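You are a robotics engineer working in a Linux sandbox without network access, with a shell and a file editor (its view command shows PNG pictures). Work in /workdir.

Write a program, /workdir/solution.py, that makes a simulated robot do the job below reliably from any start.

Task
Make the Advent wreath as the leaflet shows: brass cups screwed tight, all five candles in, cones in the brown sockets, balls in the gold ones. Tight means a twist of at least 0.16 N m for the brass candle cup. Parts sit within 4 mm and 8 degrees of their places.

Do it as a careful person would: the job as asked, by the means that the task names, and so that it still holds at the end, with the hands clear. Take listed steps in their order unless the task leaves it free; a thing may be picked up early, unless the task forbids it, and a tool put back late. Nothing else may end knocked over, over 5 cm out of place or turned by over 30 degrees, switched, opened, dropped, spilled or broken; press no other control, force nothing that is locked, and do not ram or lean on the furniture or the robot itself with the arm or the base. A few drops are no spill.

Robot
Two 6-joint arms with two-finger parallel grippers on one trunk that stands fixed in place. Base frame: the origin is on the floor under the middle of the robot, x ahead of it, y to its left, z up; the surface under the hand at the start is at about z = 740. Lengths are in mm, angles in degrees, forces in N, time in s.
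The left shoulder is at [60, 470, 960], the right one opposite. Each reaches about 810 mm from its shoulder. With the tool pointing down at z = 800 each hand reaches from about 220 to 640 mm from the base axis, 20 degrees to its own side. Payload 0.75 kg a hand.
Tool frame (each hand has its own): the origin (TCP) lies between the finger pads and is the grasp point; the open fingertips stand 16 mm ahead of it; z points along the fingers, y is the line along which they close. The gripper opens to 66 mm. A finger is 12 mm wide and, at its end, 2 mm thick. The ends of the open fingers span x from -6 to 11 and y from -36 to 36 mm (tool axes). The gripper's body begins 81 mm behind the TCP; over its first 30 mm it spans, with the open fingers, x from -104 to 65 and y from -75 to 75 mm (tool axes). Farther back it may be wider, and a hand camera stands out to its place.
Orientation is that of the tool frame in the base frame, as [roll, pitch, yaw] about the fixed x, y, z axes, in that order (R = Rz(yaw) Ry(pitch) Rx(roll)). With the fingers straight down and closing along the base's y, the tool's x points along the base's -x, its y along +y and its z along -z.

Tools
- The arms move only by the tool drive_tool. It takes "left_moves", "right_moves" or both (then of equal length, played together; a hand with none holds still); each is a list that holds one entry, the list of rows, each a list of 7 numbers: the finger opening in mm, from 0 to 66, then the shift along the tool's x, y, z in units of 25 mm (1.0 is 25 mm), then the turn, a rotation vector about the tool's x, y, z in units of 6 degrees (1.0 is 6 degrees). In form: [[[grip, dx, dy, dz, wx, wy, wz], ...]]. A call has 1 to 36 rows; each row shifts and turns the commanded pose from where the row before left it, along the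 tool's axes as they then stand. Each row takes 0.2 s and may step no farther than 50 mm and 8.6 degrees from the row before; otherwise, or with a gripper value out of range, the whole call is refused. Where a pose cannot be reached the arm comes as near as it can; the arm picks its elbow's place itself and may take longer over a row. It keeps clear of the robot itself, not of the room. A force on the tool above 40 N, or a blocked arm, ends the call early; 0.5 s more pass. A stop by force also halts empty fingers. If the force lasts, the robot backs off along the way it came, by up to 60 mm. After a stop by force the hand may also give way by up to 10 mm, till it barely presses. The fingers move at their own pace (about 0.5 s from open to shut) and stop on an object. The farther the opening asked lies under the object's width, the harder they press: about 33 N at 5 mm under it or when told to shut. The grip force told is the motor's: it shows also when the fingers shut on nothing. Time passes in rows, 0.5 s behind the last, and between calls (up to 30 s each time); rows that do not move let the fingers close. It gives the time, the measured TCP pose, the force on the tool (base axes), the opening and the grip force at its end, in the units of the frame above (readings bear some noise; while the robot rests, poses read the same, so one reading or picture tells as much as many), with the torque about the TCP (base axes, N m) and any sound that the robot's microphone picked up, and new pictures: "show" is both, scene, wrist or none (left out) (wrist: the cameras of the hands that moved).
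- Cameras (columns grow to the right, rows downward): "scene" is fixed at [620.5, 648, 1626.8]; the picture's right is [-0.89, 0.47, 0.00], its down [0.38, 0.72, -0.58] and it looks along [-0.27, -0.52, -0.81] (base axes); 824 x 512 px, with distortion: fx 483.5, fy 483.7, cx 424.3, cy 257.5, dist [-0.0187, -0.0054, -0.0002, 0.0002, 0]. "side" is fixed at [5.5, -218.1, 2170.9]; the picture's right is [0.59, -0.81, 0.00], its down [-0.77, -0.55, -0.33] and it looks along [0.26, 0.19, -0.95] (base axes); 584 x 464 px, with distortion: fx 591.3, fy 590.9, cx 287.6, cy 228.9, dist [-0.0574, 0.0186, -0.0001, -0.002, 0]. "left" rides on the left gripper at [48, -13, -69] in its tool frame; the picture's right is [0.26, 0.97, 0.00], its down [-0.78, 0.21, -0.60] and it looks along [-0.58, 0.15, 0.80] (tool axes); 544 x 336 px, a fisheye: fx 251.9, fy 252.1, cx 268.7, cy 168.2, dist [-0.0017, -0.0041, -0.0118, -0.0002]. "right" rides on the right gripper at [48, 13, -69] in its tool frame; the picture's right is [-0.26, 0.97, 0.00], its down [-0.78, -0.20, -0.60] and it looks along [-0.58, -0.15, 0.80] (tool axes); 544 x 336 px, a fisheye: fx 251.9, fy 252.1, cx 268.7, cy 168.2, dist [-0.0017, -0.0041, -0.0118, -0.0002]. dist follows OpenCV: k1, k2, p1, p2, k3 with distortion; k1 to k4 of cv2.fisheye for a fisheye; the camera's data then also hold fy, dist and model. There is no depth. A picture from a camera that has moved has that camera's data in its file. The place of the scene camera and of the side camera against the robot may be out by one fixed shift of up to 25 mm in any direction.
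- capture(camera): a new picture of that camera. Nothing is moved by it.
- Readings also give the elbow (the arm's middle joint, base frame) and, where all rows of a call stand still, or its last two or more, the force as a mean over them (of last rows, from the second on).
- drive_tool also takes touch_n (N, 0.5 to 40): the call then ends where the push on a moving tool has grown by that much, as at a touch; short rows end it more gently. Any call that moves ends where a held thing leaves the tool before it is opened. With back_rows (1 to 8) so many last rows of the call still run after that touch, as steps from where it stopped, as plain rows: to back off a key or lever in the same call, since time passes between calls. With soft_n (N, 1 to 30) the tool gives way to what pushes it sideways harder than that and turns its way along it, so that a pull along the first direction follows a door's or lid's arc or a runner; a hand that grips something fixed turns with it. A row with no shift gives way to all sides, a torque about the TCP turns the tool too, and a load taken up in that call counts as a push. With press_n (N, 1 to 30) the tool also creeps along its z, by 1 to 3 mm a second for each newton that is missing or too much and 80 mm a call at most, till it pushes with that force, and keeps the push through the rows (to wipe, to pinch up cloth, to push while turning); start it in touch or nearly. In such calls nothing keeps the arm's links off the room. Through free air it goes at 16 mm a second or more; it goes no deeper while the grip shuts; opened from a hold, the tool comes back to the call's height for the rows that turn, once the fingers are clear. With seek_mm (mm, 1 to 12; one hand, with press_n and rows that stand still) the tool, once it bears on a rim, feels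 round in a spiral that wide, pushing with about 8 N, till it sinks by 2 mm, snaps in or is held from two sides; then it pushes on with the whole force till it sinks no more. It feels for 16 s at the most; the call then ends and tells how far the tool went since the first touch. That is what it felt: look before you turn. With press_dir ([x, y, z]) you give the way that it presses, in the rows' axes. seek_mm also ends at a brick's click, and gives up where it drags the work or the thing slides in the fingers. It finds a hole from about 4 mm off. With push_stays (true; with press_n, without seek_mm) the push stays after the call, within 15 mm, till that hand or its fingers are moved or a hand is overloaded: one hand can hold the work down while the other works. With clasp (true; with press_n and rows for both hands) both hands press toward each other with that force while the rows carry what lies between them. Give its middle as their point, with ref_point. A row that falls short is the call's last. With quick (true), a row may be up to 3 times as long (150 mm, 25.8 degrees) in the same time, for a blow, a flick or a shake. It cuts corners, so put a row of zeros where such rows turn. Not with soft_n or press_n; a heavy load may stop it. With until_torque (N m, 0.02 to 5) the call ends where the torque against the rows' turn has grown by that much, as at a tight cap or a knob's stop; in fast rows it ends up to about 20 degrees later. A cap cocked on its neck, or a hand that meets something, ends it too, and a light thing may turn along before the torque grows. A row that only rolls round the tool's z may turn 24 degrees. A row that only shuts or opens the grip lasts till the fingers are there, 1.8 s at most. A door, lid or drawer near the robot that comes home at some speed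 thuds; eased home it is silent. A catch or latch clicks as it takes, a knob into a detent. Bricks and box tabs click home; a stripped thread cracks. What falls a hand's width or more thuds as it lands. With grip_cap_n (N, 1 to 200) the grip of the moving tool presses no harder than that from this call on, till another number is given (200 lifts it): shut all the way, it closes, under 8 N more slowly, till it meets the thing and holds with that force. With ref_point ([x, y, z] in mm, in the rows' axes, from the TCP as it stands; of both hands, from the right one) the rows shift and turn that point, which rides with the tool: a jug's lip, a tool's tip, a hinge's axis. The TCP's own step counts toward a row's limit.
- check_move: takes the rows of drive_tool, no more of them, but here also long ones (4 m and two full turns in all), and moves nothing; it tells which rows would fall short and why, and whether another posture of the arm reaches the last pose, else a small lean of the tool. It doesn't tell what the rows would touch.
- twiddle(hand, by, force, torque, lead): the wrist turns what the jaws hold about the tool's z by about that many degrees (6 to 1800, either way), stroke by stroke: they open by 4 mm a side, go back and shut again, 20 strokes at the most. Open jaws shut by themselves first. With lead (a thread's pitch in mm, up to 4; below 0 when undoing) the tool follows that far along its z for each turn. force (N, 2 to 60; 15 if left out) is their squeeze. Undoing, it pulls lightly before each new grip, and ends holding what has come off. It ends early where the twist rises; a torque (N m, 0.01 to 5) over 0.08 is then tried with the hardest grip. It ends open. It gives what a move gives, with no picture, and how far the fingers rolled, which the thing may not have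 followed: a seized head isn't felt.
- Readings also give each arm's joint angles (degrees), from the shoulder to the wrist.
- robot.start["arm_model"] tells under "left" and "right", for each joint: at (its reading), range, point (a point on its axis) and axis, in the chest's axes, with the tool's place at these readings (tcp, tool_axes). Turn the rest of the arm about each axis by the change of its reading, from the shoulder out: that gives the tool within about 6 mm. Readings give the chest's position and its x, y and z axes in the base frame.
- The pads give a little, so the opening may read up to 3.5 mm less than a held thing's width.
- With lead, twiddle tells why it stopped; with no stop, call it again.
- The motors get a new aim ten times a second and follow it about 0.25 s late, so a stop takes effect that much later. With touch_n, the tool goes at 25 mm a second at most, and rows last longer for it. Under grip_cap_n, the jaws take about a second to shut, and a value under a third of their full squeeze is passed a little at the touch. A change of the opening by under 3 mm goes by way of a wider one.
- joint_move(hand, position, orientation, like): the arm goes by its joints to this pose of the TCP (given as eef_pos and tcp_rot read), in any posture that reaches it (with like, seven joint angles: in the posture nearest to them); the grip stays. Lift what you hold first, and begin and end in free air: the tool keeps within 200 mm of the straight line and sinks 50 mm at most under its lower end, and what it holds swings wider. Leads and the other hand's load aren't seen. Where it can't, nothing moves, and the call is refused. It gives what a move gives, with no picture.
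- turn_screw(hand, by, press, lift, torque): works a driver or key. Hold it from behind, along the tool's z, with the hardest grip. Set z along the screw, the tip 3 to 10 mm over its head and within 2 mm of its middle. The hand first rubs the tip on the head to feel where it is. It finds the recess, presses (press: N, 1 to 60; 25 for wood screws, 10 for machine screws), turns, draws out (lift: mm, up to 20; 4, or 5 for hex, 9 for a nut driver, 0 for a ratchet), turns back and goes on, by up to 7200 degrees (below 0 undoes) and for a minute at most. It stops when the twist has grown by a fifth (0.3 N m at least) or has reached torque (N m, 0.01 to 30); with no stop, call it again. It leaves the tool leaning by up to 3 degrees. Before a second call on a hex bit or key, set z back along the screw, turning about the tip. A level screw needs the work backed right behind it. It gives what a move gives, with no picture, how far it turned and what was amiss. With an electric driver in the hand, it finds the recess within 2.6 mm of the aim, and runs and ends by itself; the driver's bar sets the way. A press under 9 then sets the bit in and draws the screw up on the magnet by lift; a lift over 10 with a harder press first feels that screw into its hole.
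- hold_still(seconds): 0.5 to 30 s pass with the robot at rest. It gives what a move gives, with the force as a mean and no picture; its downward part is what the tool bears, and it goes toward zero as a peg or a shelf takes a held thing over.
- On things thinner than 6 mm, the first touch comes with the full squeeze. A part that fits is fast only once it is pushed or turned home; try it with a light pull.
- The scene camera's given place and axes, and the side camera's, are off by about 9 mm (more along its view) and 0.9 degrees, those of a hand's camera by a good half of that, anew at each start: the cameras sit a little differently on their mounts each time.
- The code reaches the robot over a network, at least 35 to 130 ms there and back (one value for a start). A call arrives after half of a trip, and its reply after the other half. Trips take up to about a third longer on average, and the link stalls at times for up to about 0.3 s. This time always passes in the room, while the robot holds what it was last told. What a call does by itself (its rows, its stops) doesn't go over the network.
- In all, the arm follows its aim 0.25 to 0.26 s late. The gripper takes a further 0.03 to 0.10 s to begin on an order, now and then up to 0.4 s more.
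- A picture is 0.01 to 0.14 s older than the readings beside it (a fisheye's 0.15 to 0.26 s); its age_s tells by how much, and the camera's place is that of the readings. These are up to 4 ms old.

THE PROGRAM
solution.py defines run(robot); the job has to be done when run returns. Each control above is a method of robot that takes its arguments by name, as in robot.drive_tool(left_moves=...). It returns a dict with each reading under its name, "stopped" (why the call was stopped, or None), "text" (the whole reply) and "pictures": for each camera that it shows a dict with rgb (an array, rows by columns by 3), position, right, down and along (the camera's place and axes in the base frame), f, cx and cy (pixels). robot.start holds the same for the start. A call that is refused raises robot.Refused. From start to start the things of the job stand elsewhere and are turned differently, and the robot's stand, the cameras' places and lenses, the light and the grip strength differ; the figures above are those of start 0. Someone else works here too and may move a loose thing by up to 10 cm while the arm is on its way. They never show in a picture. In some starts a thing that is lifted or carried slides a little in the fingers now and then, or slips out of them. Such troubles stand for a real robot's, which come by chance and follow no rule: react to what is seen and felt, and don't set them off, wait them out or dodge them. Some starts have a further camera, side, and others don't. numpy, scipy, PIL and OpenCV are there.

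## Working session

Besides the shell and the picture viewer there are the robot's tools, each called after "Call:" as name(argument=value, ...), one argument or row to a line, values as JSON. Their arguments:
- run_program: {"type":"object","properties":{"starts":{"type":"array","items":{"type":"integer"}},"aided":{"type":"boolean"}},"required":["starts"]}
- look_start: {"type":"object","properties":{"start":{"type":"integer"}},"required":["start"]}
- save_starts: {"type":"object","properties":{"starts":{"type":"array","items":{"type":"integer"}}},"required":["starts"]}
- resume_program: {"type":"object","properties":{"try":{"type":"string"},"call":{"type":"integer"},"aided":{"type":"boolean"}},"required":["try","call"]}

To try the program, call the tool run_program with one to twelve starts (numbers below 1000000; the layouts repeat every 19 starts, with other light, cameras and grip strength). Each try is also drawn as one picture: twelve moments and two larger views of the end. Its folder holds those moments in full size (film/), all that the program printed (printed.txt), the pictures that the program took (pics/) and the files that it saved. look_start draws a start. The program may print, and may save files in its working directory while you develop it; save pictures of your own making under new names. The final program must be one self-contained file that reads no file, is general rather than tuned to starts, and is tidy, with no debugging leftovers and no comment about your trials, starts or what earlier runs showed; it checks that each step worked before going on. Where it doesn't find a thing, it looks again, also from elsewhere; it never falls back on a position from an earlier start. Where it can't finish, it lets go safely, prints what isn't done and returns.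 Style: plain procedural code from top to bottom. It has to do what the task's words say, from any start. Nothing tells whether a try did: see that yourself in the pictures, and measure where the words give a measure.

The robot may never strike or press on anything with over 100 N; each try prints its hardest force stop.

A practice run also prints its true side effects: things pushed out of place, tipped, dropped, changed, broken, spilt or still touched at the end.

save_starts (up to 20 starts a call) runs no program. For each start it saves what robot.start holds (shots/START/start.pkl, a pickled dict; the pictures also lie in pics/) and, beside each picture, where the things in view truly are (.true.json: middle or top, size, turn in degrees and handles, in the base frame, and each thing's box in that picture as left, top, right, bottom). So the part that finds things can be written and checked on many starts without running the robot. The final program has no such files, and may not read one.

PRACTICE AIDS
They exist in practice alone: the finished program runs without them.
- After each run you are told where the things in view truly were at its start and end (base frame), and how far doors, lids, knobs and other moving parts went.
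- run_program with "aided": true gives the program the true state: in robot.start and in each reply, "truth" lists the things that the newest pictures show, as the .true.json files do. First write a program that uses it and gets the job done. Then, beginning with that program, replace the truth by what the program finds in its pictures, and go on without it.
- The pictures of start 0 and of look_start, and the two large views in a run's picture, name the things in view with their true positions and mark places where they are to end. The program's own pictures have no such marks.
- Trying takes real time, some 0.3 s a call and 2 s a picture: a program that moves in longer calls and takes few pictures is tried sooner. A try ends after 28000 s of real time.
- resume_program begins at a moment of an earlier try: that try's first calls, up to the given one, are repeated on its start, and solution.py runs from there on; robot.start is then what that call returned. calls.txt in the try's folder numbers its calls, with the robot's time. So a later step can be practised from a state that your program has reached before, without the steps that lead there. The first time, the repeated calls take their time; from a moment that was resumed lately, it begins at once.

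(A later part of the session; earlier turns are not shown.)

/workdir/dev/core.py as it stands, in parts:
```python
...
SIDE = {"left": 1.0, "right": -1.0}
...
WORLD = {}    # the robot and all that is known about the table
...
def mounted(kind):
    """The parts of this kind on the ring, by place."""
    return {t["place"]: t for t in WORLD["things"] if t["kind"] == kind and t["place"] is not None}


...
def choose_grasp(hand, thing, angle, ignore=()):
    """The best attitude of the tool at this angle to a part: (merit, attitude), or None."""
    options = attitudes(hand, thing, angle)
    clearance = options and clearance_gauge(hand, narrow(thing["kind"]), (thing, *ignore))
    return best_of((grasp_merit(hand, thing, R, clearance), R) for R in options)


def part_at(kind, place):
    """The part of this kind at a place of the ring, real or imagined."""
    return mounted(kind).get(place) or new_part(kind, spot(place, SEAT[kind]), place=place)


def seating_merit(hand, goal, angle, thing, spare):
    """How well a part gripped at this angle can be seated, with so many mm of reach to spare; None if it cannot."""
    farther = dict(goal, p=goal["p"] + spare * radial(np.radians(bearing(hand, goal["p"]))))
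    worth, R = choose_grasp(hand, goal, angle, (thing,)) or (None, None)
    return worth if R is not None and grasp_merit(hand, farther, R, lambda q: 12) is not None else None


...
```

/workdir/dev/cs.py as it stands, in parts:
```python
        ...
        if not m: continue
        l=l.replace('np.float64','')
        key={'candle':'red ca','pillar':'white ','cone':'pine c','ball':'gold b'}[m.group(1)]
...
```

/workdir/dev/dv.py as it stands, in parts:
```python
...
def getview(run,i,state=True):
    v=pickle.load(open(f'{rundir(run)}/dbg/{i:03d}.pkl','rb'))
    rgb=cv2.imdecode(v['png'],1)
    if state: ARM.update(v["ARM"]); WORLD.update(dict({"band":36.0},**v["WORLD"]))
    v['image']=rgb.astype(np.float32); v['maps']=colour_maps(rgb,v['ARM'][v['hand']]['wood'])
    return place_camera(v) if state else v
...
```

```bash
cd /workdir/dev && sed -n 200,461p p5_things.py
```

```text
def votes(views, kind, feet, axis):
    """How much the pictures look as if a part were at each of these spots."""
    total, weight = np.zeros(len(feet)), np.full(len(feet), 0.15)
    blobs = BLOBS[kind][-1:] if kind == "pillar" and axis[2] > 0.95 else BLOBS[kind]    # its sides are in shade
    for view in views:
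        inside, outside = [], []
        for z, r in blobs:
            centre = feet + z * axis
            sight = unit(centre - view["c"])
            side = unit(np.cross(sight, axis))
            rise = np.cross(side, sight)
            inside += [centre + 0.6 * r * d for d in (side, -side, rise, -rise)]
            outside += [centre + (r + 7) * d for d in (side, -side)]
            if z == blobs[-1][0]:
                outside.append(centre + (r + 14) * rise)
            if z == blobs[0][0] and kind != "candle":
                outside.append(centre - (r + 14) * rise)
        uv = project(view, np.stack(inside + outside, 1))
        value, n = sample(view["maps"][COLOUR[kind]], uv), len(inside)
        seen = sample(view["free"], uv[:, :n]).min(1) * (300 / np.linalg.norm(feet - view["c"], axis=1)) ** 2
        total += seen * (value[:, :n].mean(1) - value[:, n:].mean(1))
        weight += seen
    return total / weight


def box_distance(name, points):
    """How far points are from a wooden holder: sideways, and above it."""
    p, R = WORLD["boxes"][name]
    local = (points - p) @ R
    return (np.abs(local[:, :2]) - np.array(BOXES[name][:2]) / 2).max(1), local[:, 2] - BOXES[name][2]


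def ground_under(points):
    """The height above the table of what a part would rest on at these points."""
    height = 20.0 * (np.abs(np.linalg.norm((points - WORLD["ring"][0])[:, :2], axis=1) - RING_RADIUS) < 32)
    for name in WORLD["boxes"]:
        height[box_distance(name, points)[0] < 0] = BOXES[name][2]
    return height


def in_block(thing):
    """Whether this is a pick that stands in one of the block's holes."""
    return (thing["kind"] in PICKS and standing(thing) and "block" in WORLD["boxes"]
            and box_distance("block", thing["p"][None])[0][0] < 0)


def nearest_views(views, thing):
    """The three closest pictures that show a part clear of the fingers."""
    points = [thing["p"] + z * thing["axis"] + r * d for z, r in BLOBS[thing["kind"]] for d in (*np.eye(3), *-np.eye(3))]
    return sorted(views, key=lambda v: np.linalg.norm(v["c"] - thing["p"])
                  + 1e3 * (1 - sample(v["free"], project(v, points)[None]).mean()))[:3]


def fit_lying(views, thing, off_by, tilts):
    """Fit a pick that has fallen over: at the best of these tilts, with its stem where the pictures show one."""
    kind, fits = thing["kind"], [fit_resting(views, thing, off_by)]
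    middle = fits[0]["p"] + MIDDLE[kind] * fits[0]["axis"]
    for tilt in tilts:
        axes = np.array([tilted(heading, tilt) for heading in range(0, 360, 4)])
        stems = middle + axes[:, None] * (np.arange(4.0, 21, 4) - MIDDLE[kind])[:, None]
        side = 8 * unit(np.cross(axes, UP))[:, None]
        beside = np.maximum(colour_at(views, "stem", stems + side), colour_at(views, "stem", stems - side))
        axis = axes[np.argmax(colour_at(views, "stem", stems) - beside)]
        fits.append(fit_resting(views, new_part(kind, middle - MIDDLE[kind] * axis, axis), off_by))
    return max(fits, key=lambda f: f["share"] + 0.1 * any(abs(tilt_of(f) - tilt) < 8 for tilt in TILTS[kind]))


def candidates(views, kind, tilt, most):
    """The likeliest poses of a kind of part that rests at this tilt, each checked by its outline."""
    X, Y = np.meshgrid(np.arange(PLATFORM_EDGE + 10, 800, 5.0), np.arange(-740.0, 700, 5.0))
    middles = np.stack([X.ravel(), Y.ravel(), np.full(X.size, TABLE)], -1)
    ground = ground_under(middles)
    if tilt == 0 and kind in ("candle", *PICKS):
        ground[ground == BOXES["block" if kind in PICKS else "rack"][2]] = HOLE_FLOOR
    model = resting(kind, np.zeros(3), 0, tilt)
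    middles[:, 2] += ground + (model["p"] + MIDDLE[kind] * model["axis"])[2]
    middles = middles[leaflet_distance(middles) > 5]
    strength = np.concatenate([colour_at(views, COLOUR[kind], m[:, None]) for m in np.array_split(middles, 3)])
    middles = middles[np.argsort(-strength)[:max(1, min(4000, np.sum(strength > 0.3)))]]
    axes = [tilted(heading, tilt) for heading in range(0, 360, 20 if tilt % 180 else 360)]
    score = np.array([votes(views, kind, middles - MIDDLE[kind] * axis, axis) for axis in axes])
    found = []
    while len(found) < most and score.max() > 0.12:
        i, j = np.unravel_index(np.argmax(score), score.shape)
        score[:, np.linalg.norm(middles - middles[j], axis=1) < 34] = 0
        guesses = [new_part(kind, middles[j] - MIDDLE[kind] * axes[i], axes[i])]
        near = nearest_views(views, guesses[0])
        if tilt % 180 and kind not in PICKS:
            guesses.append(new_part(kind, guesses[0]["p"] + SHAPE[kind][-1][1] * axes[i], axes[(i + 9) % 18]))
        outline = max((fit_lying(near, guess, 7, [tilt]) if tilt and kind in PICKS else fit_resting(near, guess, 7)
                       for guess in guesses), key=lambda f: f["share"])
        found.append(dict(new_part(kind, outline["p"], outline["axis"] if tilt else UP),
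                          share=outline["share"] * (0.85 if tilt else 1)))
    return [t for t in found if leaflet_distance(middle_of(t)) > BLOBS[kind][0][1] / 2]


def likelihood(views, thing):
    return ramp(thing["share"], 0.15, 0.8) * votes(views, thing["kind"], thing["p"][None], thing["axis"])[0]


def wipe(views, material, points):
    """Take a convex thing that is accounted for out of the pictures' colour maps."""
    for view in views:
        if ((points - view["c"]) @ view["R"][:, 2]).min() > 0:
            paint(view, view["maps"][material], points, 0, grow=1)


def explain(views, thing):
    """Add a part to the known ones."""
    WORLD["things"].append(thing)
    for points in pieces(thing):
        wipe(views, COLOUR[thing["kind"]], points)


def wipe_fittings(views):
    """Wipe out the ring's own brass and the leaflet's white card."""
    rim = radial(np.arange(10) * np.pi / 5)
    for place, radius, top in [(CENTRE, *DISH[2])] + [(k, *SOCKET[2]) for k in BELONGS["ball"]]:
        wipe(views, "gold", np.vstack([spot(place, z) + radius * rim for z in (top - 15, top)]))
    p, R = WORLD["leaflet"]
    tile = np.array([(z * np.tan(LEAFLET_LEAN), y, z) for z in (-5, 55) for y in (-60, 60)])
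    for y in (-160, -55, 55, 160):
        for z in range(0, 250, 55):
            wipe(views, "wax", p + (tile + (z * np.tan(LEAFLET_LEAN), y, z)) @ R.T)


def list_seated(views):
    """Check every place of the ring for its part; one that leans there is a loose part."""
    WORLD["things"] = [t for t in WORLD["things"] if t["place"] is not None]
    seated = []
    for kind, places in BELONGS.items():
        for place in places:
            known = mounted(kind).get(place)
            thing = known or new_part(kind, spot(place, SEAT[kind]), place=place)
            near = [with_depth(view, thing) for view in nearest_views(views, thing)]
            outline = fit_seated(near, thing)
            thing["share"] = outline["share"]
            DEBUG('seated?', kind, place, known is not None, outline, likelihood(views, thing), outline['off'], tilt_of(outline))
            surely = thing["home"] and (kind == "cup" or (outline["share"] > 0.7 and outline["count"] > 40))
            if surely or likelihood(views, thing) > (0.08 if known else 0.3):
                thing["home"] &= kind == "cup" or outline["sits"]
                leaning = None if thing["home"] else fit_leaning(near, thing, outline)
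                seated.append(new_part(kind, leaning["p"], leaning["axis"]) if leaning and tilt_of(leaning) > 10 else thing)
    WORLD["things"] = []
    for thing in seated:
        explain(views, thing)


def list_loose(views, tilts, least):
    """Add the parts that are still missing, likeliest first, as far as they are this likely."""
    views = [with_depth(view) for view in views]
    missing = {kind: len(places) - sum(t["kind"] == kind for t in WORLD["things"]) for kind, places in BELONGS.items()}
    found = [c for kind, n in missing.items() if n > 0 for tilt in TILTS[kind][:tilts]
             for c in candidates(views, kind, tilt, n + 4)]
    while found:
        scores = [likelihood(views, c) for c in found]
        thing = found.pop(int(np.argmax(scores)))
        if max(scores) < least:
            break
        if thing["share"] < 0.55:
            leaning = fit_leaning(nearest_views(views, thing), thing, thing)
            thing.update({key: leaning[key] for key in ("p", "axis")} if leaning else {})
        DEBUG('part', thing['kind'], thing['p'], thing['axis'], thing['share'], max(scores))
        explain(views, thing)
        missing[thing["kind"]] -= 1
        found = [c for c in found if missing[c["kind"]]]


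def find_boxes(views):
    """Place the candle rack and the pick block by their redder wood."""
    xs, ys = np.arange(100.0, 800, 5), np.arange(-740.0, 700, 5)
    layers = [top_view(view, "timber", xs, ys, TABLE + 28) for view in views]
    timber = sum(colour for colour, _ in layers) / (sum(seen for _, seen in layers) + 0.1)
    around = np.stack([*np.meshgrid(np.arange(-32, 33) * 5.0, np.arange(-32, 33) * 5.0, indexing="ij")], -1)
    table = np.stack(np.meshgrid(xs, ys, [TABLE], indexing="ij"), -1).reshape(-1, 3)
    for name, (length, width, _) in BOXES.items():
        best = []
        for yaw in np.radians(np.arange(0, 180, 3)):
            gap = (np.abs(around @ rot_z(yaw)[:2, :2]) - [length / 2, width / 2]).max(-1)
            inside, border = gap < 0, (gap > 0) & (gap < 20)
            score = cv2.filter2D(timber, -1, np.float32(inside / inside.sum() - border / border.sum()),
                                 borderType=cv2.BORDER_CONSTANT)
            best.append((score.max(), yaw, int(score.argmax())))
        score, yaw, i = max(best)
        DEBUG('box', name, table[i], np.degrees(yaw), score)
        if score > 0.15:
            WORLD["boxes"][name] = table[i], rot_z(yaw)
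            timber[box_distance(name, table)[0].reshape(timber.shape) < 15] = 0


def leaflet_distance(points):
    """How far points are from the leaflet, a tent card whose frame lies amid its front foot."""
    p, R = WORLD["leaflet"]
    x, y, z = np.moveaxis((points - p) @ R, -1, 0)
    depth = LEAFLET_HEIGHT * np.tan(LEAFLET_LEAN)
    face = (np.abs(x - depth) - depth) * np.cos(LEAFLET_LEAN) + z * np.sin(LEAFLET_LEAN)
    gaps = np.array([np.maximum(face, z - LEAFLET_HEIGHT), np.abs(y) - LEAFLET_WIDTH / 2])
    return np.where(gaps.min(0) > 0, np.hypot(*gaps), gaps.max(0))


def find_leaflet(views):
    """Place the leaflet where white card meets the table along its foot and both its sides."""
    slope, half = np.array([np.sin(LEAFLET_LEAN), 0, np.cos(LEAFLET_LEAN)]), LEAFLET_WIDTH / 2
    across = np.array([0.0, 1.0, 0.0])
    rim = [(y * across, -slope) for y in np.linspace(-190, 190, 12)]
    rim += [(s * half * across + h * slope, s * across) for s in (1, -1) for h in (10, 25, 40, 55, 70)]
    P, out = (np.array(x) for x in zip(*rim))
    X, Y = np.meshgrid(np.arange(480.0, 760, 6), np.arange(-300.0, 240, 10))
    feet = np.stack([X.ravel(), Y.ravel(), np.full(X.size, TABLE)], -1)
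    best = []
    for yaw in np.radians(np.arange(-21, 22, 3)):
        score = np.zeros(len(feet))
        for view in views:
            uv = [project(view, feet[:, None] + (P + d * out) @ rot_z(yaw).T) for d in (-6, 8)]
            white = [sample(view["maps"]["card"], u) for u in uv]
            score += ((white[0] - white[1]) * sample(view["free"], uv[0]) * sample(view["free"], uv[1])).sum(1)
        best.append((score.max(), yaw, int(score.argmax())))
    score, yaw, i = max(best)
    WORLD["leaflet"] = feet[i], rot_z(yaw)
    DEBUG('leaflet', feet[i], np.degrees(yaw), score)


def find_ring(views):
    """Place the ring by these pictures, wherever it is now."""
    views = [with_depth(view) for view in views]
    found = fit(views, ring_edges, *WORLD["ring"], doubt([10, 10, 2], [1, 1, 4]), (12, 8, 5, 3, 3))
    if found["share"] < 0.55:
        found = max(filter(None, map(search_ring, views)), key=lambda f: f["count"], default=None)
    if found is None:
        raise Trouble("the ring was not found")
    if 0 < len(mounted("cup")) < 4:
        turned = [fit(views, ring_edges, found["p"], rot_z(k * np.pi / 2) @ found["R"], doubt(2, 1), (3,)) for k in range(4)]
        DEBUG('quarters', [f['count'] for f in turned], [round(f['share'], 2) for f in turned])
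        found = max(turned, key=lambda f: f["share"] + 0.08 * (f is turned[0]))
    DEBUG('find ring', found, np.degrees(to_vector(found['R'])))
    set_ring(found["p"], found["R"])


def survey():
    """Look over the whole table with both hands, from somewhat different places each time."""
    dx, dy, turn = ((0, 0, 0), (-20, 20, 15), (10, -20, -15))[WORLD["surveys"] % 3]
    WORLD["surveys"] += 1
    views, of_ring = [], []
    for hand in sorted(SIDE, key=parked):
        s = SIDE[hand]
        for x, y, yaw, pitch in ((280, 50, -75, 0), (250, 130, -60, 2), (270, 170, -20, -10), (390, 330, -75, 5),
                                 (440, 450, 30, -20), (310, 400, -30, 0), (250, 440, 0, -10)):
            travel(hand, np.array([x + dx, s * (y + dy), 1000.0]), pointing(s * (yaw + turn), pitch), OPEN)
            views.append(look(hand))
            DEBUG('survey', views[-1])
        of_ring += views[-7:-4]
        park(hand)
    find_ring(of_ring)
    find_leaflet(views)
    find_boxes(views)
    list_seated(views)
    wipe_fittings(views)
    list_loose(views, 1, 0.55)
    list_loose(views, 3, 0.07)
    DEBUG('surveyed', views[-1])
```

```bash
cd /workdir/dev && cat > cs2.py <<'E'
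import re,glob,sys
import numpy as np
A=[];B=[]
for f in sorted(glob.glob('../runs/0*_start*/debug.txt')):
    run=f.split('/')[2]
    if int(run[:3])<16: continue
    L=open(f).read().replace('np.float64','').split('\n')
    for l in L:
        m=re.search(r'#(\d+) placed candle \[n(\d+) s([\d.]+) .*?\]\] \[(.*?)\] ([\d.]+)',l)
        if m:
            t=[float(it[3]) for it in re.findall(r"\('([^']*)', \[([^\]]*)\], ([-\d.]+), ([-\d.]+), \[([^\]]*)\]",l) if it[0].startswith('red')]
            off=np.array(m.group(4).split(),float)
            A.append((run,m.group(1),float(m.group(3)),np.hypot(*off[:2]),float(m.group(5)),t[0] if t else -1))
    S=[l for l in L if 'seated? candle' in l][-4:]
    for l in S:
        m=re.search(r'seated\? candle (\d+) (\w+) \[n(\d+) s([\d.]+) .*?\]\] ([-\d.]+) \[(.*?)\] ([\d.]+)',l)
        if m and m.group(2)=='True':
            off=np.array(m.group(6).split(),float)
            B.append((run,m.group(1),float(m.group(4)),np.hypot(*off[:2]),float(m.group(7))))
print(len(A),len(B))
print('placed: tilt pct',np.percentile([a[4] for a in A if a[5]==0],[50,90,97,100]),'share',np.percentile([a[2] for a in A if a[5]==0],[0,3,10,50]))
for a in sorted(A,key=lambda a:-a[4])[:14]: print(a)
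print('true lean',[a for a in A if a[5]>0])
print('survey: tilt pct',np.percentile([a[4] for a in B],[50,90,97,100]))
for a in sorted(B,key=lambda a:-a[4])[:10]: print(a)
for a in sorted(B,key=lambda a:a[2])[:6]: print(a)
E
python3 cs2.py | sed 's/np.float64//g'
```

```text
317 140
placed: tilt pct [0.895  2.299  3.0135 3.92  ] share [0.32   0.5399 0.691  0.85  ]
('018_start7', '498', 0.94, (9.182178390774164), 3.92, 0.0)
('018_start7', '708', 0.84, (5.399203644983212), 3.58, 0.0)
('018_start16', '154', 0.91, (9.617536066997618), 3.55, 0.0)
('018_start7', '787', 0.89, (8.793048390632228), 3.41, 0.0)
('025_start161', '311', 0.97, (4.844842618702902), 3.4, 0.0)
('018_start7', '826', 0.87, (8.288365339438169), 3.2, 0.0)
('018_start7', '634', 0.92, (5.2448546214361365), 3.17, 0.0)
('018_start13', '184', 0.86, (7.078001130262695), 3.09, 0.0)
('019_start31', '191', 0.88, (3.198640336142843), 3.08, 0.0)
('018_start13', '203', 0.82, (6.957707955929165), 3.03, 0.0)
('018_start7', '811', 0.95, (6.495667787071626), 2.98, 0.0)
('019_start4', '161', 0.91, (2.517339865810733), 2.9, 0.0)
('018_start7', '669', 0.8, (4.294706043491219), 2.88, 0.0)
('018_start7', '905', 0.9, (6.859015964407723), 2.76, 0.0)
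true lean [('018_start13', '213', 0.8, (1.7477127910500627), 2.55, 5.0), ('019_start7', '179', 0.88, (4.110048661512415), 1.85, 4.0), ('019_start9', '394', 0.87, (2.588146054611293), 2.64, 4.0), ('025_start161', '292', 0.4, (1.8248287590894658), 1.3, 6.0), ('025_start161', '331', 0.48, (2.4472433471152804), 1.46, 5.0)]
survey: tilt pct [0.33   0.942  1.4724 4.23  ]
('019_start7', '8', 0.99, (6.619705431512795), 4.23)
('019_start9', '8', 0.95, (6.491594565282093), 3.58)
('017_start14', '5', 0.66, (2.9235081665697464), 2.03)
('017_start9', '8', 0.66, (4.221670285562339), 1.72)
('017_start10', '5', 0.85, (3.443980255460243), 1.52)
('023_start139', '8', 0.88, (2.0038213493223394), 1.24)
('025_start164', '5', 0.92, (0.05), 1.14)
('025_start164', '11', 0.97, (2.2018401395196703), 1.11)
('023_start139', '5', 0.96, (2.230896680709351), 1.1)
('018_start5', '11', 0.89, (3.3437852801877095), 1.04)
('017_start11', '5', 0.63, (1.6238842323269231), 0.42)
('017_start14', '5', 0.66, (2.9235081665697464), 2.03)
('017_start9', '8', 0.66, (4.221670285562339), 1.72)
('017_start9', '5', 0.67, (4.905609034564414), 0.87)
('017_start11', '8', 0.68, (1.7308090593707903), 1.01)
('019_start9', '11', 0.74, (2.505114767830009), 0.76)
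```

```bash
cd /workdir/dev && cat > g6.py <<'E'
from dv import *
import core
core.DEBUG=lambda *a:None
v=getview('025_start161',234)
WORLD.setdefault('failures',[])
th=mounted('candle')[5]
for hand in SIDE:
  for angle in (0,10,15,20,25):
    g=choose_grasp(hand,th,angle)
    print(hand,angle,g and round(g[0],1),[ (sp,(lambda w: w and round(w,1))(seating_merit(hand,part_at('candle',2),angle,th,sp))) for sp in (0,6,18,30)])
E
python3 g6.py | sed 's/np.float64//g'; ./lg2 025_start161 150 260 'pick|locate|held|ring \[|try|place |miss|lower' 150 | head -70
```

```text
left 0 11.9 [(0, None), (6, None), (18, None), (30, None)]
left 10 11.9 [(0, (11.9)), (6, (11.9)), (18, (11.9)), (30, None)]
left 15 11.9 [(0, (11.9)), (6, (11.9)), (18, (11.9)), (30, (11.9))]
left 20 11.9 [(0, (11.9)), (6, (11.9)), (18, (11.9)), (30, (11.9))]
left 25 11.0 [(0, (11.9)), (6, (11.9)), (18, (11.9)), (30, (11.9))]
right 0 None [(0, None), (6, None), (18, None), (30, None)]
right 10 None [(0, None), (6, None), (18, None), (30, None)]
right 15 12.0 [(0, None), (6, None), (18, None), (30, None)]
right 20 12.0 [(0, None), (6, None), (18, None), (30, None)]
right 25 12.0 [(0, None), (6, None), (18, None), (30, None)]
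c179 #42 right ring [n173 s0.82 p[406.1 -6.4 739.5]] [-0.28 -0.13 -4.9 ]
c179 pick right cup [638.51 -413.04 740.02] [0. 0. 1.] None 0
c184 #43 right locate cup [n106 s0.91 p[641.7 -412.2 745.3]] [638.51 -413.04 740.02] [-0. -0. 1.]
c188 #44 right locate cup [n140 s0.90 p[641.4 -412.5 745.7]] [641.73 -412.2 745.32] [-0.01 -0. 1. ]
c188 miss [1.73 -0.21 -2.05]
c189 miss [-0.85 -0.55 -2.05]
c190 miss [1.44 -0.2 -0.94]
c191 miss [-1.52 0.05 -2.46]
c196 #45 right held cup [n94 s0.97 p[639.6 -410.6 787.9]] [94, 94] [0.22 0. 34.84] [-0.7 0.26 34.29] [0.02 0. -1. ] 27.50
c196 place right cup 11
c199 #46 right held cup [n82 s0.82 p[494. -74.8 799.9]] [33, 82, 86] SLID [-0.7 0.26 34.29] [-0.22 0.35 36.79] [0.02 0. -1. ] 27.40
c199 #46 right ring [n129 s0.71 p[407.2 -4.5 741.6]] [0.03 -0. -4.31]
c203 #47 right held cup [n93 s0.93 p[483.9 -96.1 779.3]] [93, 95, 95] [-0.22 0.35 36.79] [-0.22 0.35 36.79] [0.02 0. -1. ] 27.40
c203 #47 right ring [n107 s0.72 p[406.4 -4.7 742. ]] [0.01 0.08 -4.51]
c203 miss [1.51 -1.73 -4.97]
c204 miss [0.36 -0.02 0.34]
c205 lower [-0.01 0.19 -2.04] [-3.5 -3.2 0.6]
c206 lower [0.14 0.25 -2.15] [-5.8 -6.5 4.8]
c208 #48 right held cup [n87 s0.87 p[485.7 -97.2 771. ]] [87, 91, 92] [-0.22 0.35 36.79] [-0.22 0.35 36.79] [0.02 0. -1. ] 27.40
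c208 try cup [-0.15 -0.03 -2.15]
c212 #49 right held cup [n66 s0.66 p[500.9 -75.8 807.1]] [66, 77, 76] [-0.22 0.35 36.79] [-0.22 0.35 36.79] [0.02 0. -1. ] 27.40
c212 #49 right ring [n128 s0.69 p[408. -3.8 741.9]] [0.06 0. -4.12]
c216 #50 right held cup [n74 s0.74 p[485.3 -98.7 778.6]] [74, 82, 82] [-0.22 0.35 36.79] [-0.22 0.35 36.79] [0.02 0. -1. ] 27.40
c216 #50 right ring [n111 s0.73 p[406.6 -4.7 741.8]] [0.03 0.06 -4.48]
c216 miss [-0.18 0.58 -4.47]
c217 miss [-0.48 -0.94 -1.71]
c218 miss [0.82 0.26 0.51]
c219 miss [0.22 -0.02 0.53]
c220 lower [1.06 0.95 -0.61] [-4.1 -5.2 1.4]
c221 lower [0.33 0.62 -1.52] [-4. -3.6 3.1]
c222 lower [0.58 0.75 -1.54] [-8.4 -8. 7.6]
c224 #51 right held cup [n94 s0.94 p[486.9 -96.4 773.4]] [94, 97, 96] [-0.22 0.35 36.79] [-0.22 0.35 36.79] [0.02 0. -1. ] 27.40
c224 try cup [-0.07 0.13 -1.54]
c228 #52 right held cup [n87 s0.85 p[500.6 -75.8 805.4]] [69, 87, 88] SLID [-0.22 0.35 36.79] [0.55 0.24 35.89] [0.02 0. -1. ] 27.40
c228 #52 right ring [n138 s0.74 p[408.4 -3.5 742. ]] [0.07 0.02 -4.05]
c232 #53 right held cup [n79 s0.78 p[487. -98. 779.5]] [79, 80, 80] [0.55 0.24 35.89] [0.55 0.24 35.89] [0.02 0. -1. ] 27.40
c232 #53 right ring [n82 s0.57 p[407.2 -4.1 741.3]] [0.12 0.17 -4.21]
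c232 miss [-1.04 0.57 -6.17]
c233 miss [-1.35 -0.86 -3.21]
c234 miss [0.07 -1.73 -3.2 ]
c235 miss [1.23 -0.26 -0.77]
c237 lower [-0.56 0.2 1.33] [-3.3 -3.6 2.3]
c238 lower [-0.1 0.04 0.5 ] [-4.2 -3.4 3.9]
c239 lower [-0. 0.14 0.52] [-9.1 -8.4 6.9]
c241 #54 right held cup [n89 s0.86 p[485.6 -97.8 772.5]] [89, 96, 98] [0.55 0.24 35.89] [0.55 0.24 35.89] [0.02 0. -1. ] 27.40
c241 try cup [-1.02 -0.82 0.52]
c245 #55 right held cup [n69 s0.68 p[502.4 -74.1 808.4]] [69, 81, 78] [0.55 0.24 35.89] [0.55 0.24 35.89] [0.02 0. -1. ] 27.40
c245 #55 right ring [n136 s0.72 p[408.4 -3.9 741.8]] [0.08 0.02 -4. ]
c249 #56 right held cup [n78 s0.76 p[489.3 -96.5 782.7]] [78, 83, 87] [0.55 0.24 35.89] [0.55 0.24 35.89] [0.02 0. -1. ] 27.40
c249 #56 right ring [n99 s0.68 p[407. -4.4 741.8]] [0.09 0.14 -4.19]
c249 miss [-2.5 -0.2 -8.76]
c250 miss [-1.09 -1.17 -2.42]
c251 miss [-1.49 -1.57 -2.36]
c252 miss [-1.34 -1.42 -2.24]
c254 lower [0.6 1.15 3.04] [-2.8 -3.4 1.1]
c255 lower [0.86 0.69 2.32] [-3.9 -3.4 1.8]
c256 lower [0.86 0.59 2.22] [-4.1 -2.2 4.5]
c258 #57 right held cup [n90 s0.87 p[487.7 -95.9 774.1]] [90, 94, 98] [0.55 0.24 35.89] [0.55 0.24 35.89] [0.02 0. -1. ] 27.40
c258 try cup [0.93 0.66 2.22]
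```

```bash
cd /workdir/dev && ./lg2 025_start161 260 480 'try|TROUB|placed|tight|held' 150 | head -60; python3 dv.py 025_start161 3 1.1 45 47 48 51 54 57
```

```text
c262 #58 right held cup [n87 s0.84 p[502.2 -75. 805.7]] [64, 87, 84] SLID [0.55 0.24 35.89] [1.3 0.16 35.45] [0.02 0. -1. ] 27.40
c266 #59 right held cup [n87 s0.84 p[488.8 -95.9 781.8]] [87, 91, 92] [1.3 0.16 35.45] [1.3 0.16 35.45] [0.02 0. -1. ] 27.40
c274 #60 right held cup [n91 s0.88 p[488.5 -93.5 776.6]] [91, 96, 95] [1.3 0.16 35.45] [1.3 0.16 35.45] [0.02 0. -1. ] 27.40
c274 try cup [0.15 2.63 2.98]
c278 #61 right held cup [n86 s0.83 p[488.1 -94.9 794.3]] [86, 85, 84] [1.3 0.16 35.45] [1.3 0.16 35.45] [0.02 0. -1. ] 27.40
c282 #62 right held cup [n84 s0.81 p[487.5 -95.8 780.5]] [84, 86, 89] [1.3 0.16 35.45] [1.3 0.16 35.45] [0.02 0. -1. ] 27.40
c288 #63 right held cup [n95 s0.91 p[485.9 -97.9 772. ]] [95, 95, 98] [1.3 0.16 35.45] [1.3 0.16 35.45] [0.02 0. -1. ] 27.40
c288 try cup [0.6 -0.35 -0.25]
c292 #64 right held cup [n86 s0.83 p[502. -73.7 803.9]] [86, 86, 88] [1.3 0.16 35.45] [1.3 0.16 35.45] [0.02 0. -1. ] 27.40
c296 #65 right held cup [n75 s0.72 p[491.7 -93.9 783.4]] [75, 79, 77] [1.3 0.16 35.45] [1.3 0.16 35.45] [0.02 0. -1. ] 27.40
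c301 #66 right held cup [n90 s0.87 p[489.8 -94.6 774.7]] [90, 89, 94] [1.3 0.16 35.45] [1.3 0.16 35.45] [0.02 0. -1. ] 27.40
c301 try cup [0.18 0.37 2.67]
c305 #67 right held cup [n70 s0.67 p[490.6 -96.1 797.3]] [70, 71, 72] [1.3 0.16 35.45] [1.3 0.16 35.45] [0.02 0. -1. ] 27.40
c309 #68 right held cup [n96 s0.92 p[486.8 -97.8 777. ]] [96, 97, 97] [1.3 0.16 35.45] [1.3 0.16 35.45] [0.02 0. -1. ] 27.40
c319 #69 right held cup [n86 s0.83 p[484.8 -98.7 771.7]] [86, 98, 98] [1.3 0.16 35.45] [1.3 0.16 35.45] [0.02 0. -1. ] 27.40
c319 try cup [-0.82 -0.79 -0.35]
c323 #70 right held cup [n77 s0.75 p[501.8 -75. 807. ]] [77, 79, 79] [1.3 0.16 35.45] [1.3 0.16 35.45] [0.02 0. -1. ] 27.40
c327 #71 right held cup [n70 s0.67 p[485.8 -98. 777.4]] [70, 85, 85] [1.3 0.16 35.45] [1.3 0.16 35.45] [0.02 0. -1. ] 27.40
c335 #72 right held cup [n92 s0.89 p[485.8 -98.7 772.1]] [92, 93, 96] [1.3 0.16 35.45] [1.3 0.16 35.45] [0.02 0. -1. ] 27.40
c335 try cup [-0.97 -1.68 0.02]
c339 #73 right held cup [n86 s0.83 p[500.2 -74.5 805.5]] [86, 83, 85] [1.3 0.16 35.45] [1.3 0.16 35.45] [0.02 0. -1. ] 27.40
c343 #74 right held cup [n76 s0.73 p[489.1 -95.8 779.6]] [76, 91, 92] [1.3 0.16 35.45] [1.3 0.16 35.45] [0.02 0. -1. ] 27.40
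c350 #75 right held cup [n91 s0.91 p[489.1 -92.9 773.5]] [72, 91, 93] SLID [1.3 0.16 35.45] [0.36 0.38 36.43] [0.02 0. -1. ] 27.40
c350 try cup [0.45 2.83 1.4 ]
c354 #76 right held cup [n79 s0.79 p[487.9 -97. 794.8]] [79, 84, 85] [0.36 0.38 36.43] [0.36 0.38 36.43] [0.02 0. -1. ] 27.40
c358 #77 right held cup [n92 s0.92 p[485.4 -96.7 779.5]] [92, 97, 91] [0.36 0.38 36.43] [0.36 0.38 36.43] [0.02 0. -1. ] 27.40
c363 #78 right held cup [n91 s0.91 p[488.2 -96.4 773.6]] [91, 93, 93] [0.36 0.38 36.43] [0.36 0.38 36.43] [0.02 0. -1. ] 27.40
c363 try cup [2.63 1.08 1.71]
c367 #79 right held cup [n76 s0.76 p[497.1 -77. 799.5]] [76, 82, 79] [0.36 0.38 36.43] [0.36 0.38 36.43] [0.02 0. -1. ] 27.40
c371 #80 right held cup [n88 s0.87 p[488.7 -96.8 780.9]] [88, 92, 89] [0.36 0.38 36.43] [0.36 0.38 36.43] [0.02 0. -1. ] 27.40
c377 #81 right held cup [n90 s0.94 p[485.7 -98. 767.6]] [46, 90, 95] SLID [0.36 0.38 36.43] [-1.44 -0.05 38.09] [0.02 0. -1. ] 27.40
c377 try cup [0.18 0.13 -3.73]
c381 #82 right held cup [n79 s0.82 p[502. -75.3 803.5]] [79, 87, 90] [-1.44 -0.05 38.09] [-1.44 -0.05 38.09] [0.02 0. -1. ] 27.40
c385 #83 right held cup [n79 s0.82 p[488.7 -96.7 780. ]] [79, 89, 89] [-1.44 -0.05 38.09] [-1.44 -0.05 38.09] [0.02 0. -1. ] 27.40
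c392 #84 right held cup [n94 s0.95 p[486.5 -96.4 772.3]] [73, 94, 95] SLID [-1.44 -0.05 38.09] [-0.7 0.12 37.39] [0.02 0. -1. ] 27.40
c392 try cup [0.21 0.12 -0.24]
c396 #85 right held cup [n82 s0.83 p[500.2 -75.2 801.8]] [82, 83, 87] [-0.7 0.12 37.39] [-0.7 0.12 37.39] [0.02 0. -1. ] 27.40
c400 #86 right held cup [n82 s0.83 p[488.6 -95.8 781.2]] [82, 83, 84] [-0.7 0.12 37.39] [-0.7 0.12 37.39] [0.02 0. -1. ] 27.40
c406 #87 right held cup [n94 s0.95 p[488.1 -95.5 772.9]] [94, 94, 94] [-0.7 0.12 37.39] [-0.7 0.12 37.39] [0.02 0. -1. ] 27.40
c406 try cup [1.61 1.75 1.09]
c407 TROUBLE the cup did not go into its place
c414 #88 right held cup [n94 s0.94 p[263.2 -174.8 776.1]] [94, 90] [-0.7 0.12 37.39] [-0.49 -0.07 37.2 ] [0.02 0.01 -1. ] 27.40
c477 #105 right held cup [n90 s0.93 p[261.4 -174.1 787.1]] [90, 91] [-0. 0. 34.24] [-0.39 -0.27 34.13] [0.01 0.01 -1. ] 28.20
c480 #106 right held cup [n71 s0.72 p[499.5 -79.6 803.2]] [71, 74, 78] [-0.39 -0.27 34.13] [-0.39 -0.27 34.13] [0.01 0.01 -1. ] 28.20
```

View /workdir/v/m1.png

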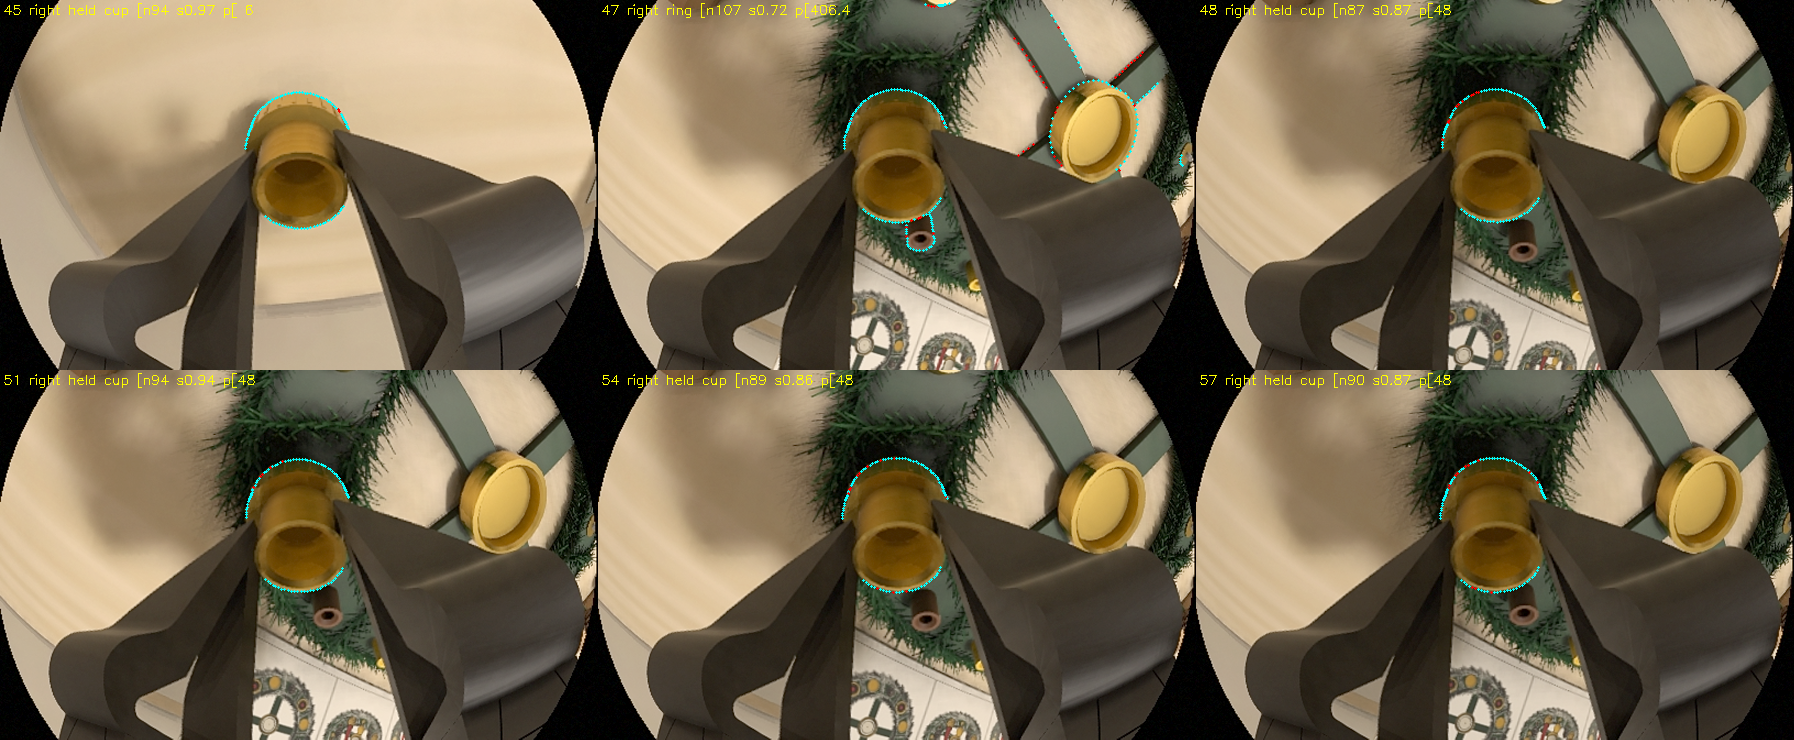

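```bash
cd /workdir/dev && ./lg2 025_start161 480 530 'try|TROUB|placed|tight|held|ring|lower' 150 | head -30; cat > cs3.py <<'E'
import re,glob,sys
import numpy as np
from collections import Counter
C=Counter(); Z=[]
for f in sorted(glob.glob('../runs/0*_start*/debug.txt')):
    run=f.split('/')[2]
    if int(run[:3])<18: continue
    n=0
    for l in open(f):
        if re.search(r' place \w+ cup',l): n=0; zs=[]
        m=re.search(r'try cup \[(.*?)\]',l)
        if m: n+=1; zs.append(float(m.group(1).split()[2]))
        if n and ('placed cup' in l or 'TROUBLE' in l):
            C[n]+=1
            if n>2: print(run,l[:8],zs)
            Z.append(zs[-1]); n=0
print(sorted(C.items())); print(np.percentile(Z,[0,5,25,50,75,95,100]))
E
python3 cs3.py
```

```text
c480 #106 right held cup [n71 s0.72 p[499.5 -79.6 803.2]] [71, 74, 78] [-0.39 -0.27 34.13] [-0.39 -0.27 34.13] [0.01 0.01 -1. ] 28.20
c480 #106 right ring [n132 s0.72 p[407.4 -4.6 741.8]] [0.07 0.01 -4.34]
c484 #107 right held cup [n90 s0.92 p[487. -98.5 778.9]] [90, 91, 88] [-0.39 -0.27 34.13] [-0.39 -0.27 34.13] [0.01 0.01 -1. ] 28.20
c484 #107 right ring [n106 s0.71 p[406.6 -5.2 742.1]] [0.04 0.06 -4.57]
c489 lower [1.13 0.48 -0.1 ] [-0.8 -0.9 0.5]
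c490 lower [1.04 0.56 -0.91] [1.2 0.4 3.8]
c491 lower [1.03 0.7 -1.31] [-1.4 -1.6 5.9]
c493 #108 right held cup [n82 s0.84 p[485.7 -98.3 767.7]] [82, 83, 87] [-0.39 -0.27 34.13] [-0.39 -0.27 34.13] [0.01 0.01 -1. ] 28.30
c493 try cup [0.73 0.42 -1.31]
c497 #109 right held cup [n85 s0.88 p[500.4 -76.1 805.3]] [85, 80, 83] [-0.39 -0.27 34.13] [-0.39 -0.27 34.13] [0.01 0.01 -1. ] 28.30
c497 #109 right ring [n139 s0.74 p[407.9 -4.8 741.7]] [0.07 0.01 -4.23]
c501 #110 right held cup [n78 s0.80 p[488. -97.9 781. ]] [78, 76, 75] [-0.39 -0.27 34.13] [-0.39 -0.27 34.13] [0.01 0.01 -1. ] 28.30
c501 #110 right ring [n87 s0.65 p[407.2 -5.1 741.7]] [0.04 0.13 -4.35]
c506 lower [-0.51 0.08 -0.3 ] [-4.2 -3.7 1.6]
c507 lower [-0.35 -0.21 -3.89] [-3.9 -3.7 1.2]
c508 lower [-0.24 -0.22 -3.89] [-4.9 -5.3 5.3]
c510 #111 right held cup [n96 s0.98 p[485.9 -98.4 767.9]] [96, 95, 97] [-0.39 -0.27 34.13] [-0.39 -0.27 34.13] [0.01 0.01 -1. ] 28.30
c510 try cup [-0.9 -0.83 -3.89]
c515 #112 right ring [n181 s0.74 p[407.1 -5. 741.6]] [0.01 -0.02 -4.55]
c515 #112 placed cup [n99 s0.93 p[485.9 -98.1 767.3]] [-0.22 -0.14 2.34] 0.25 []
023_start137 c422 t63 [-1.41, -2.56, -5.21]
025_start161 c407 t48 [-2.15, -1.54, 0.52, 2.22, 2.98, -0.25, 2.67, -0.35, 0.02, 1.4, 1.71, -3.73, -0.24, 1.09]
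[(1, 120), (2, 11), (3, 1), (14, 1)]
[-6.47  -5.704 -5.27  -4.99  -4.59  -4.126  1.09 ]
```

```bash
cd /workdir/dev && cat p2_motion.py && grep -n -B1 -A16 'def begin' p4_ring.py
```

```text
# ---------------------------------------------------------------- motion

# Friction: a moving joint comes to rest this far behind its aim.
LAG = np.radians([0.32, 0.66, 0.48, 0.10, 0.12, 0.25])


def read_pose(reply, hand):
    return (np.array(reply[hand + "_eef_pos"], float),
            Rotation.from_euler("xyz", reply[hand + "_tcp_rot"], degrees=True).as_matrix())


def note(reply):
    """Take over a reply's readings; the finely read tool pose sharpens the joint angles."""
    for hand, arm in ARM.items():
        if hand + "_eef_pos" not in reply:
            continue
        s = -SIDE[hand]
        q = np.radians(np.array(reply[hand + "_joint angles"], float)[[0, 1, 3, 4, 5, 6]]) * [s, 1, 1, s, 1, s]
        p, R = read_pose(reply, hand)
        p0, R0 = forward(hand, q)
        weight = np.array([10.0] * 3 + [1200.0] * 3)
        J = jacobian(hand, q) * weight[:, None]
        error = np.r_[p - p0, to_vector(R @ R0.T)] * weight
        arm["q"] = q + np.linalg.solve(J.T @ J + 600.0 ** 2 * np.eye(6), J.T @ error)
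        arm["p"], arm["R"] = forward(hand, arm["q"] + arm["offset"])
        arm["readings"] = list(reply[hand + "_joint angles"])
        arm["width"] = reply[hand + "_grip_width"]
        arm["squeeze"] = reply[hand + "_gripper_force"]
        arm["wrench"] = np.r_[reply[hand + "_ft_force"], reply[hand + "_wrist_torque"]]
    return reply


def droop(hand, q):
    """How far each joint settles beyond its command: the arm's weight, and a part learned on the way."""
    elbow, wrist = (chain(hand, q)[2][2:4] - shoulder(hand)) @ radial(q[0])
    return np.radians([0, (wrist + 0.6 * elbow) / 485, (wrist - elbow) / 540, 0, 0.07, 0]) + ARM[hand]["bias"]


def drive(hand, aims, grip=None, rest=0, **options):
    """Play a list of joint aims as rows of the drive tool; returns why it stopped early, or None."""
    arm = ARM[hand]
    if grip is not None:
        arm["grip"] = float(np.clip(grip, 0, OPEN))
    p0, R0 = forward(hand, arm["command"])
    rows = []
    for q in aims:
        arm["command"] = q - droop(hand, q)
        p1, R1 = forward(hand, arm["command"])
        turn = to_vector(R0.T @ R1)
        n = int(max(np.linalg.norm(p1 - p0) / 45, np.degrees(np.linalg.norm(turn)) / 8)) + 1
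        for k in range(n):
            shift = (R0 @ from_vector(turn * k / n)).T @ (p1 - p0) / n
            rows.append([arm["grip"], *(shift / 25).tolist(), *(np.degrees(turn) / n / 6).tolist()])
        p0, R0 = p1, R1
    rows += [[arm["grip"], 0, 0, 0, 0, 0, 0]] * rest
    for first in range(0, len(rows), 36):
        reply = note(WORLD["robot"].drive_tool(**{hand + "_moves": [rows[first:first + 36]]}, **options))
        if reply["stopped"] or "out of reach" in reply["text"]:
            arm.update(command=arm["q"].copy(), adrift=True)
            if arm["held"] and "left the tool" in reply["text"]:
                arm["held"] = None
                raise Trouble("a part slipped out of the %s hand" % hand)
            return reply["stopped"] or "out of reach"
    return None


def anchor(hand):
    """In free air, give the arm an absolute command where it is, so that later rows start from a known one."""
    arm = ARM[hand]
    command = arm["q"] - droop(hand, arm["q"])
    p, R = forward(hand, command)
    try:
        note(WORLD["robot"].joint_move(hand=hand, position=p.tolist(), like=arm["readings"],
                                       orientation=Rotation.from_matrix(R).as_euler("xyz", degrees=True).tolist()))
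        arm.update(command=command, adrift=False)
    except WORLD["robot"].Refused:
        pass


def follow(hand, path, grip=None, **options):
    """Move the joints through these angles, leading each by its friction lag."""
    arm = ARM[hand]
    aims, lead, last, run = [], np.zeros(6), arm["q"], np.zeros(6)
    for q in path:
        moving = np.abs(q - last) > np.radians(0.06)
        run = np.where(moving, run * (run * (q - last) > 0) + q - last, run)
        lead, last = np.sign(run) * LAG, np.where(moving, q, last)
        aims.append(q + lead)
    stopped = drive(hand, aims, grip, **options)
    if path and not stopped:
        DEBUG('   follow', hand, np.degrees(arm["q"] - path[-1]), np.sign(run) * (np.abs(run) > np.radians(1.5)), np.degrees(arm["bias"]))
        arm["bias"] += 0.2 * np.clip(arm["q"] - path[-1], -0.01, 0.01) * (np.abs(run) > np.radians(1.5)) * (not arm["adrift"])
    return stopped


def reachable(hand, p, R):
    q = joints_for(hand, p, R)
    if q is None:
        raise Trouble("the %s hand cannot reach %s" % (hand, np.round(p)))
    return q


def here(hand):
    return ARM[hand]["p"].copy(), ARM[hand]["R"].copy()


def move(hand, p, R, step=30.0):
    """Take the tool along a straight line to a pose."""
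    p0, R0 = here(hand)
    turn = to_vector(R0.T @ R)
    n = int(max(np.linalg.norm(p - p0) / step, np.degrees(np.linalg.norm(turn)) / 6)) + 1
    return follow(hand, [reachable(hand, p0 + (p - p0) * s, R0 @ from_vector(turn * s)) for s in np.arange(1, n + 1) / n])


def tip_at(hand, tip):
    return ARM[hand]["p"] + ARM[hand]["R"] @ tip


def nudge(hand, tip, target, height=1.0, step=6.0, push=0.0):
    """A slow, short move of a point of the tool, the shoulder pushing so many mm further down.
    Waist and elbow stick and slip, so they are left at rest."""
    arm = ARM[hand]
    start = tip_at(hand, tip)
    free = [1, 3, 4] if abs(target[2] - start[2]) > height else [3, 4]
    n = int(np.linalg.norm(target - start) / step) + 1
    q, aims = arm["q"].copy(), []
    for k in range(1, n + 1):
        for _ in range(2):
            p, R = forward(hand, q + arm["offset"])
            J = jacobian(hand, q + arm["offset"], p + R @ tip)[:len(free), free]
            miss = start + (target - start) * k / n - p - R @ tip
            q[free] += np.linalg.solve(J.T @ J + 100 * np.eye(len(free)), J.T @ miss[:len(free)])
        aims.append(q + np.sign(q - arm["q"]) * LAG)
    aims[-1][1] += push / np.linalg.norm((start - shoulder(hand))[:2])
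    return drive(hand, aims)


def settle(hand, tip, target, across=1.0, height=1.5, tries=4):
    """Nudge until that point of the tool has arrived."""
    for _ in range(tries):
        miss = target - tip_at(hand, tip)
        DEBUG('   miss', miss)
        if np.hypot(miss[0], miss[1]) < across and abs(miss[2]) < height:
            return
        if np.hypot(miss[0], miss[1]) > 4.5:
            move(hand, ARM[hand]["p"] + miss, ARM[hand]["R"], step=10)
        else:
            nudge(hand, tip, target, height)


def set_grip(hand, width):
    return drive(hand, [], width, rest=1)


def roll(hand, degrees, per_row, **options):
    """Turn the wrist alone, clockwise as the hand sees it; returns why it stopped early, or None."""
    arm = ARM[hand]
    n = int(abs(degrees) / per_row) + 1
    reply = note(WORLD["robot"].drive_tool(**{hand + "_moves": [[[arm["grip"], 0, 0, 0, 0, 0, degrees / n / 6]] * n]},
                                           **options))
    arm["command"] = arm["command"] + np.radians([0, 0, 0, 0, 0, degrees])
    if reply["stopped"]:
        arm.update(command=arm["q"].copy(), adrift=True)
    return reply["stopped"]


def between(hand, q0, q1):
    """Joint angles evenly from one posture to another, in steps of about one drive row."""
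    (p0, _), (p1, _) = forward(hand, q0), forward(hand, q1)
    n = int(max(np.linalg.norm(p1 - p0) / 36, np.degrees(np.abs(q1 - q0).max()) / 6)) + 1
    return [q0 + (q1 - q0) * k / n for k in range(1, n + 1)]


def swing(hand, p, R):
    """Go straight in joint space to a pose; only for use above everything on the table."""
    goal = joints_for(hand, p, R)
    if goal is None or follow(hand, between(hand, ARM[hand]["q"], goal)):
        raise Trouble("the %s hand did not get to %s" % (hand, np.round(p)))


def parking(hand):
    return np.array([250.0, 400 * SIDE[hand], 1030]), pointing(-20 * SIDE[hand])

182-
183:def begin(robot):
184-    start = robot.start
185-    WORLD.update(robot=robot, things=[], boxes={}, surveys=0, failures=[], band=FIR_BAND,
186-                 ring=(np.array([400.0, -50.0, TABLE]), np.eye(3)),
187-                 leaflet=(np.array([620.0, -50.0, TABLE]), np.eye(3)))
188-    for hand in SIDE:
189-        picture = start["pictures"][hand]
190-        p, R = read_pose(start, hand)
191-        axes = Rotation.from_matrix(np.array([picture["right"], picture["down"], picture["along"]]).T).as_matrix()
192-        mount = R.T @ (np.array(picture["position"]) - p), R.T @ axes
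193-        ARM[hand] = {"offset": np.zeros(6), "bias": np.zeros(6), "mount": mount, "camera": mount,
194-                     "grip": OPEN, "held": None, "adrift": True, "wood": table_colour(picture["rgb"])}
195-    note(start)
196-    for hand, arm in ARM.items():
197-        arm["command"] = arm["q"] - droop(hand, arm["q"])
198-        anchor(hand)
199-
```

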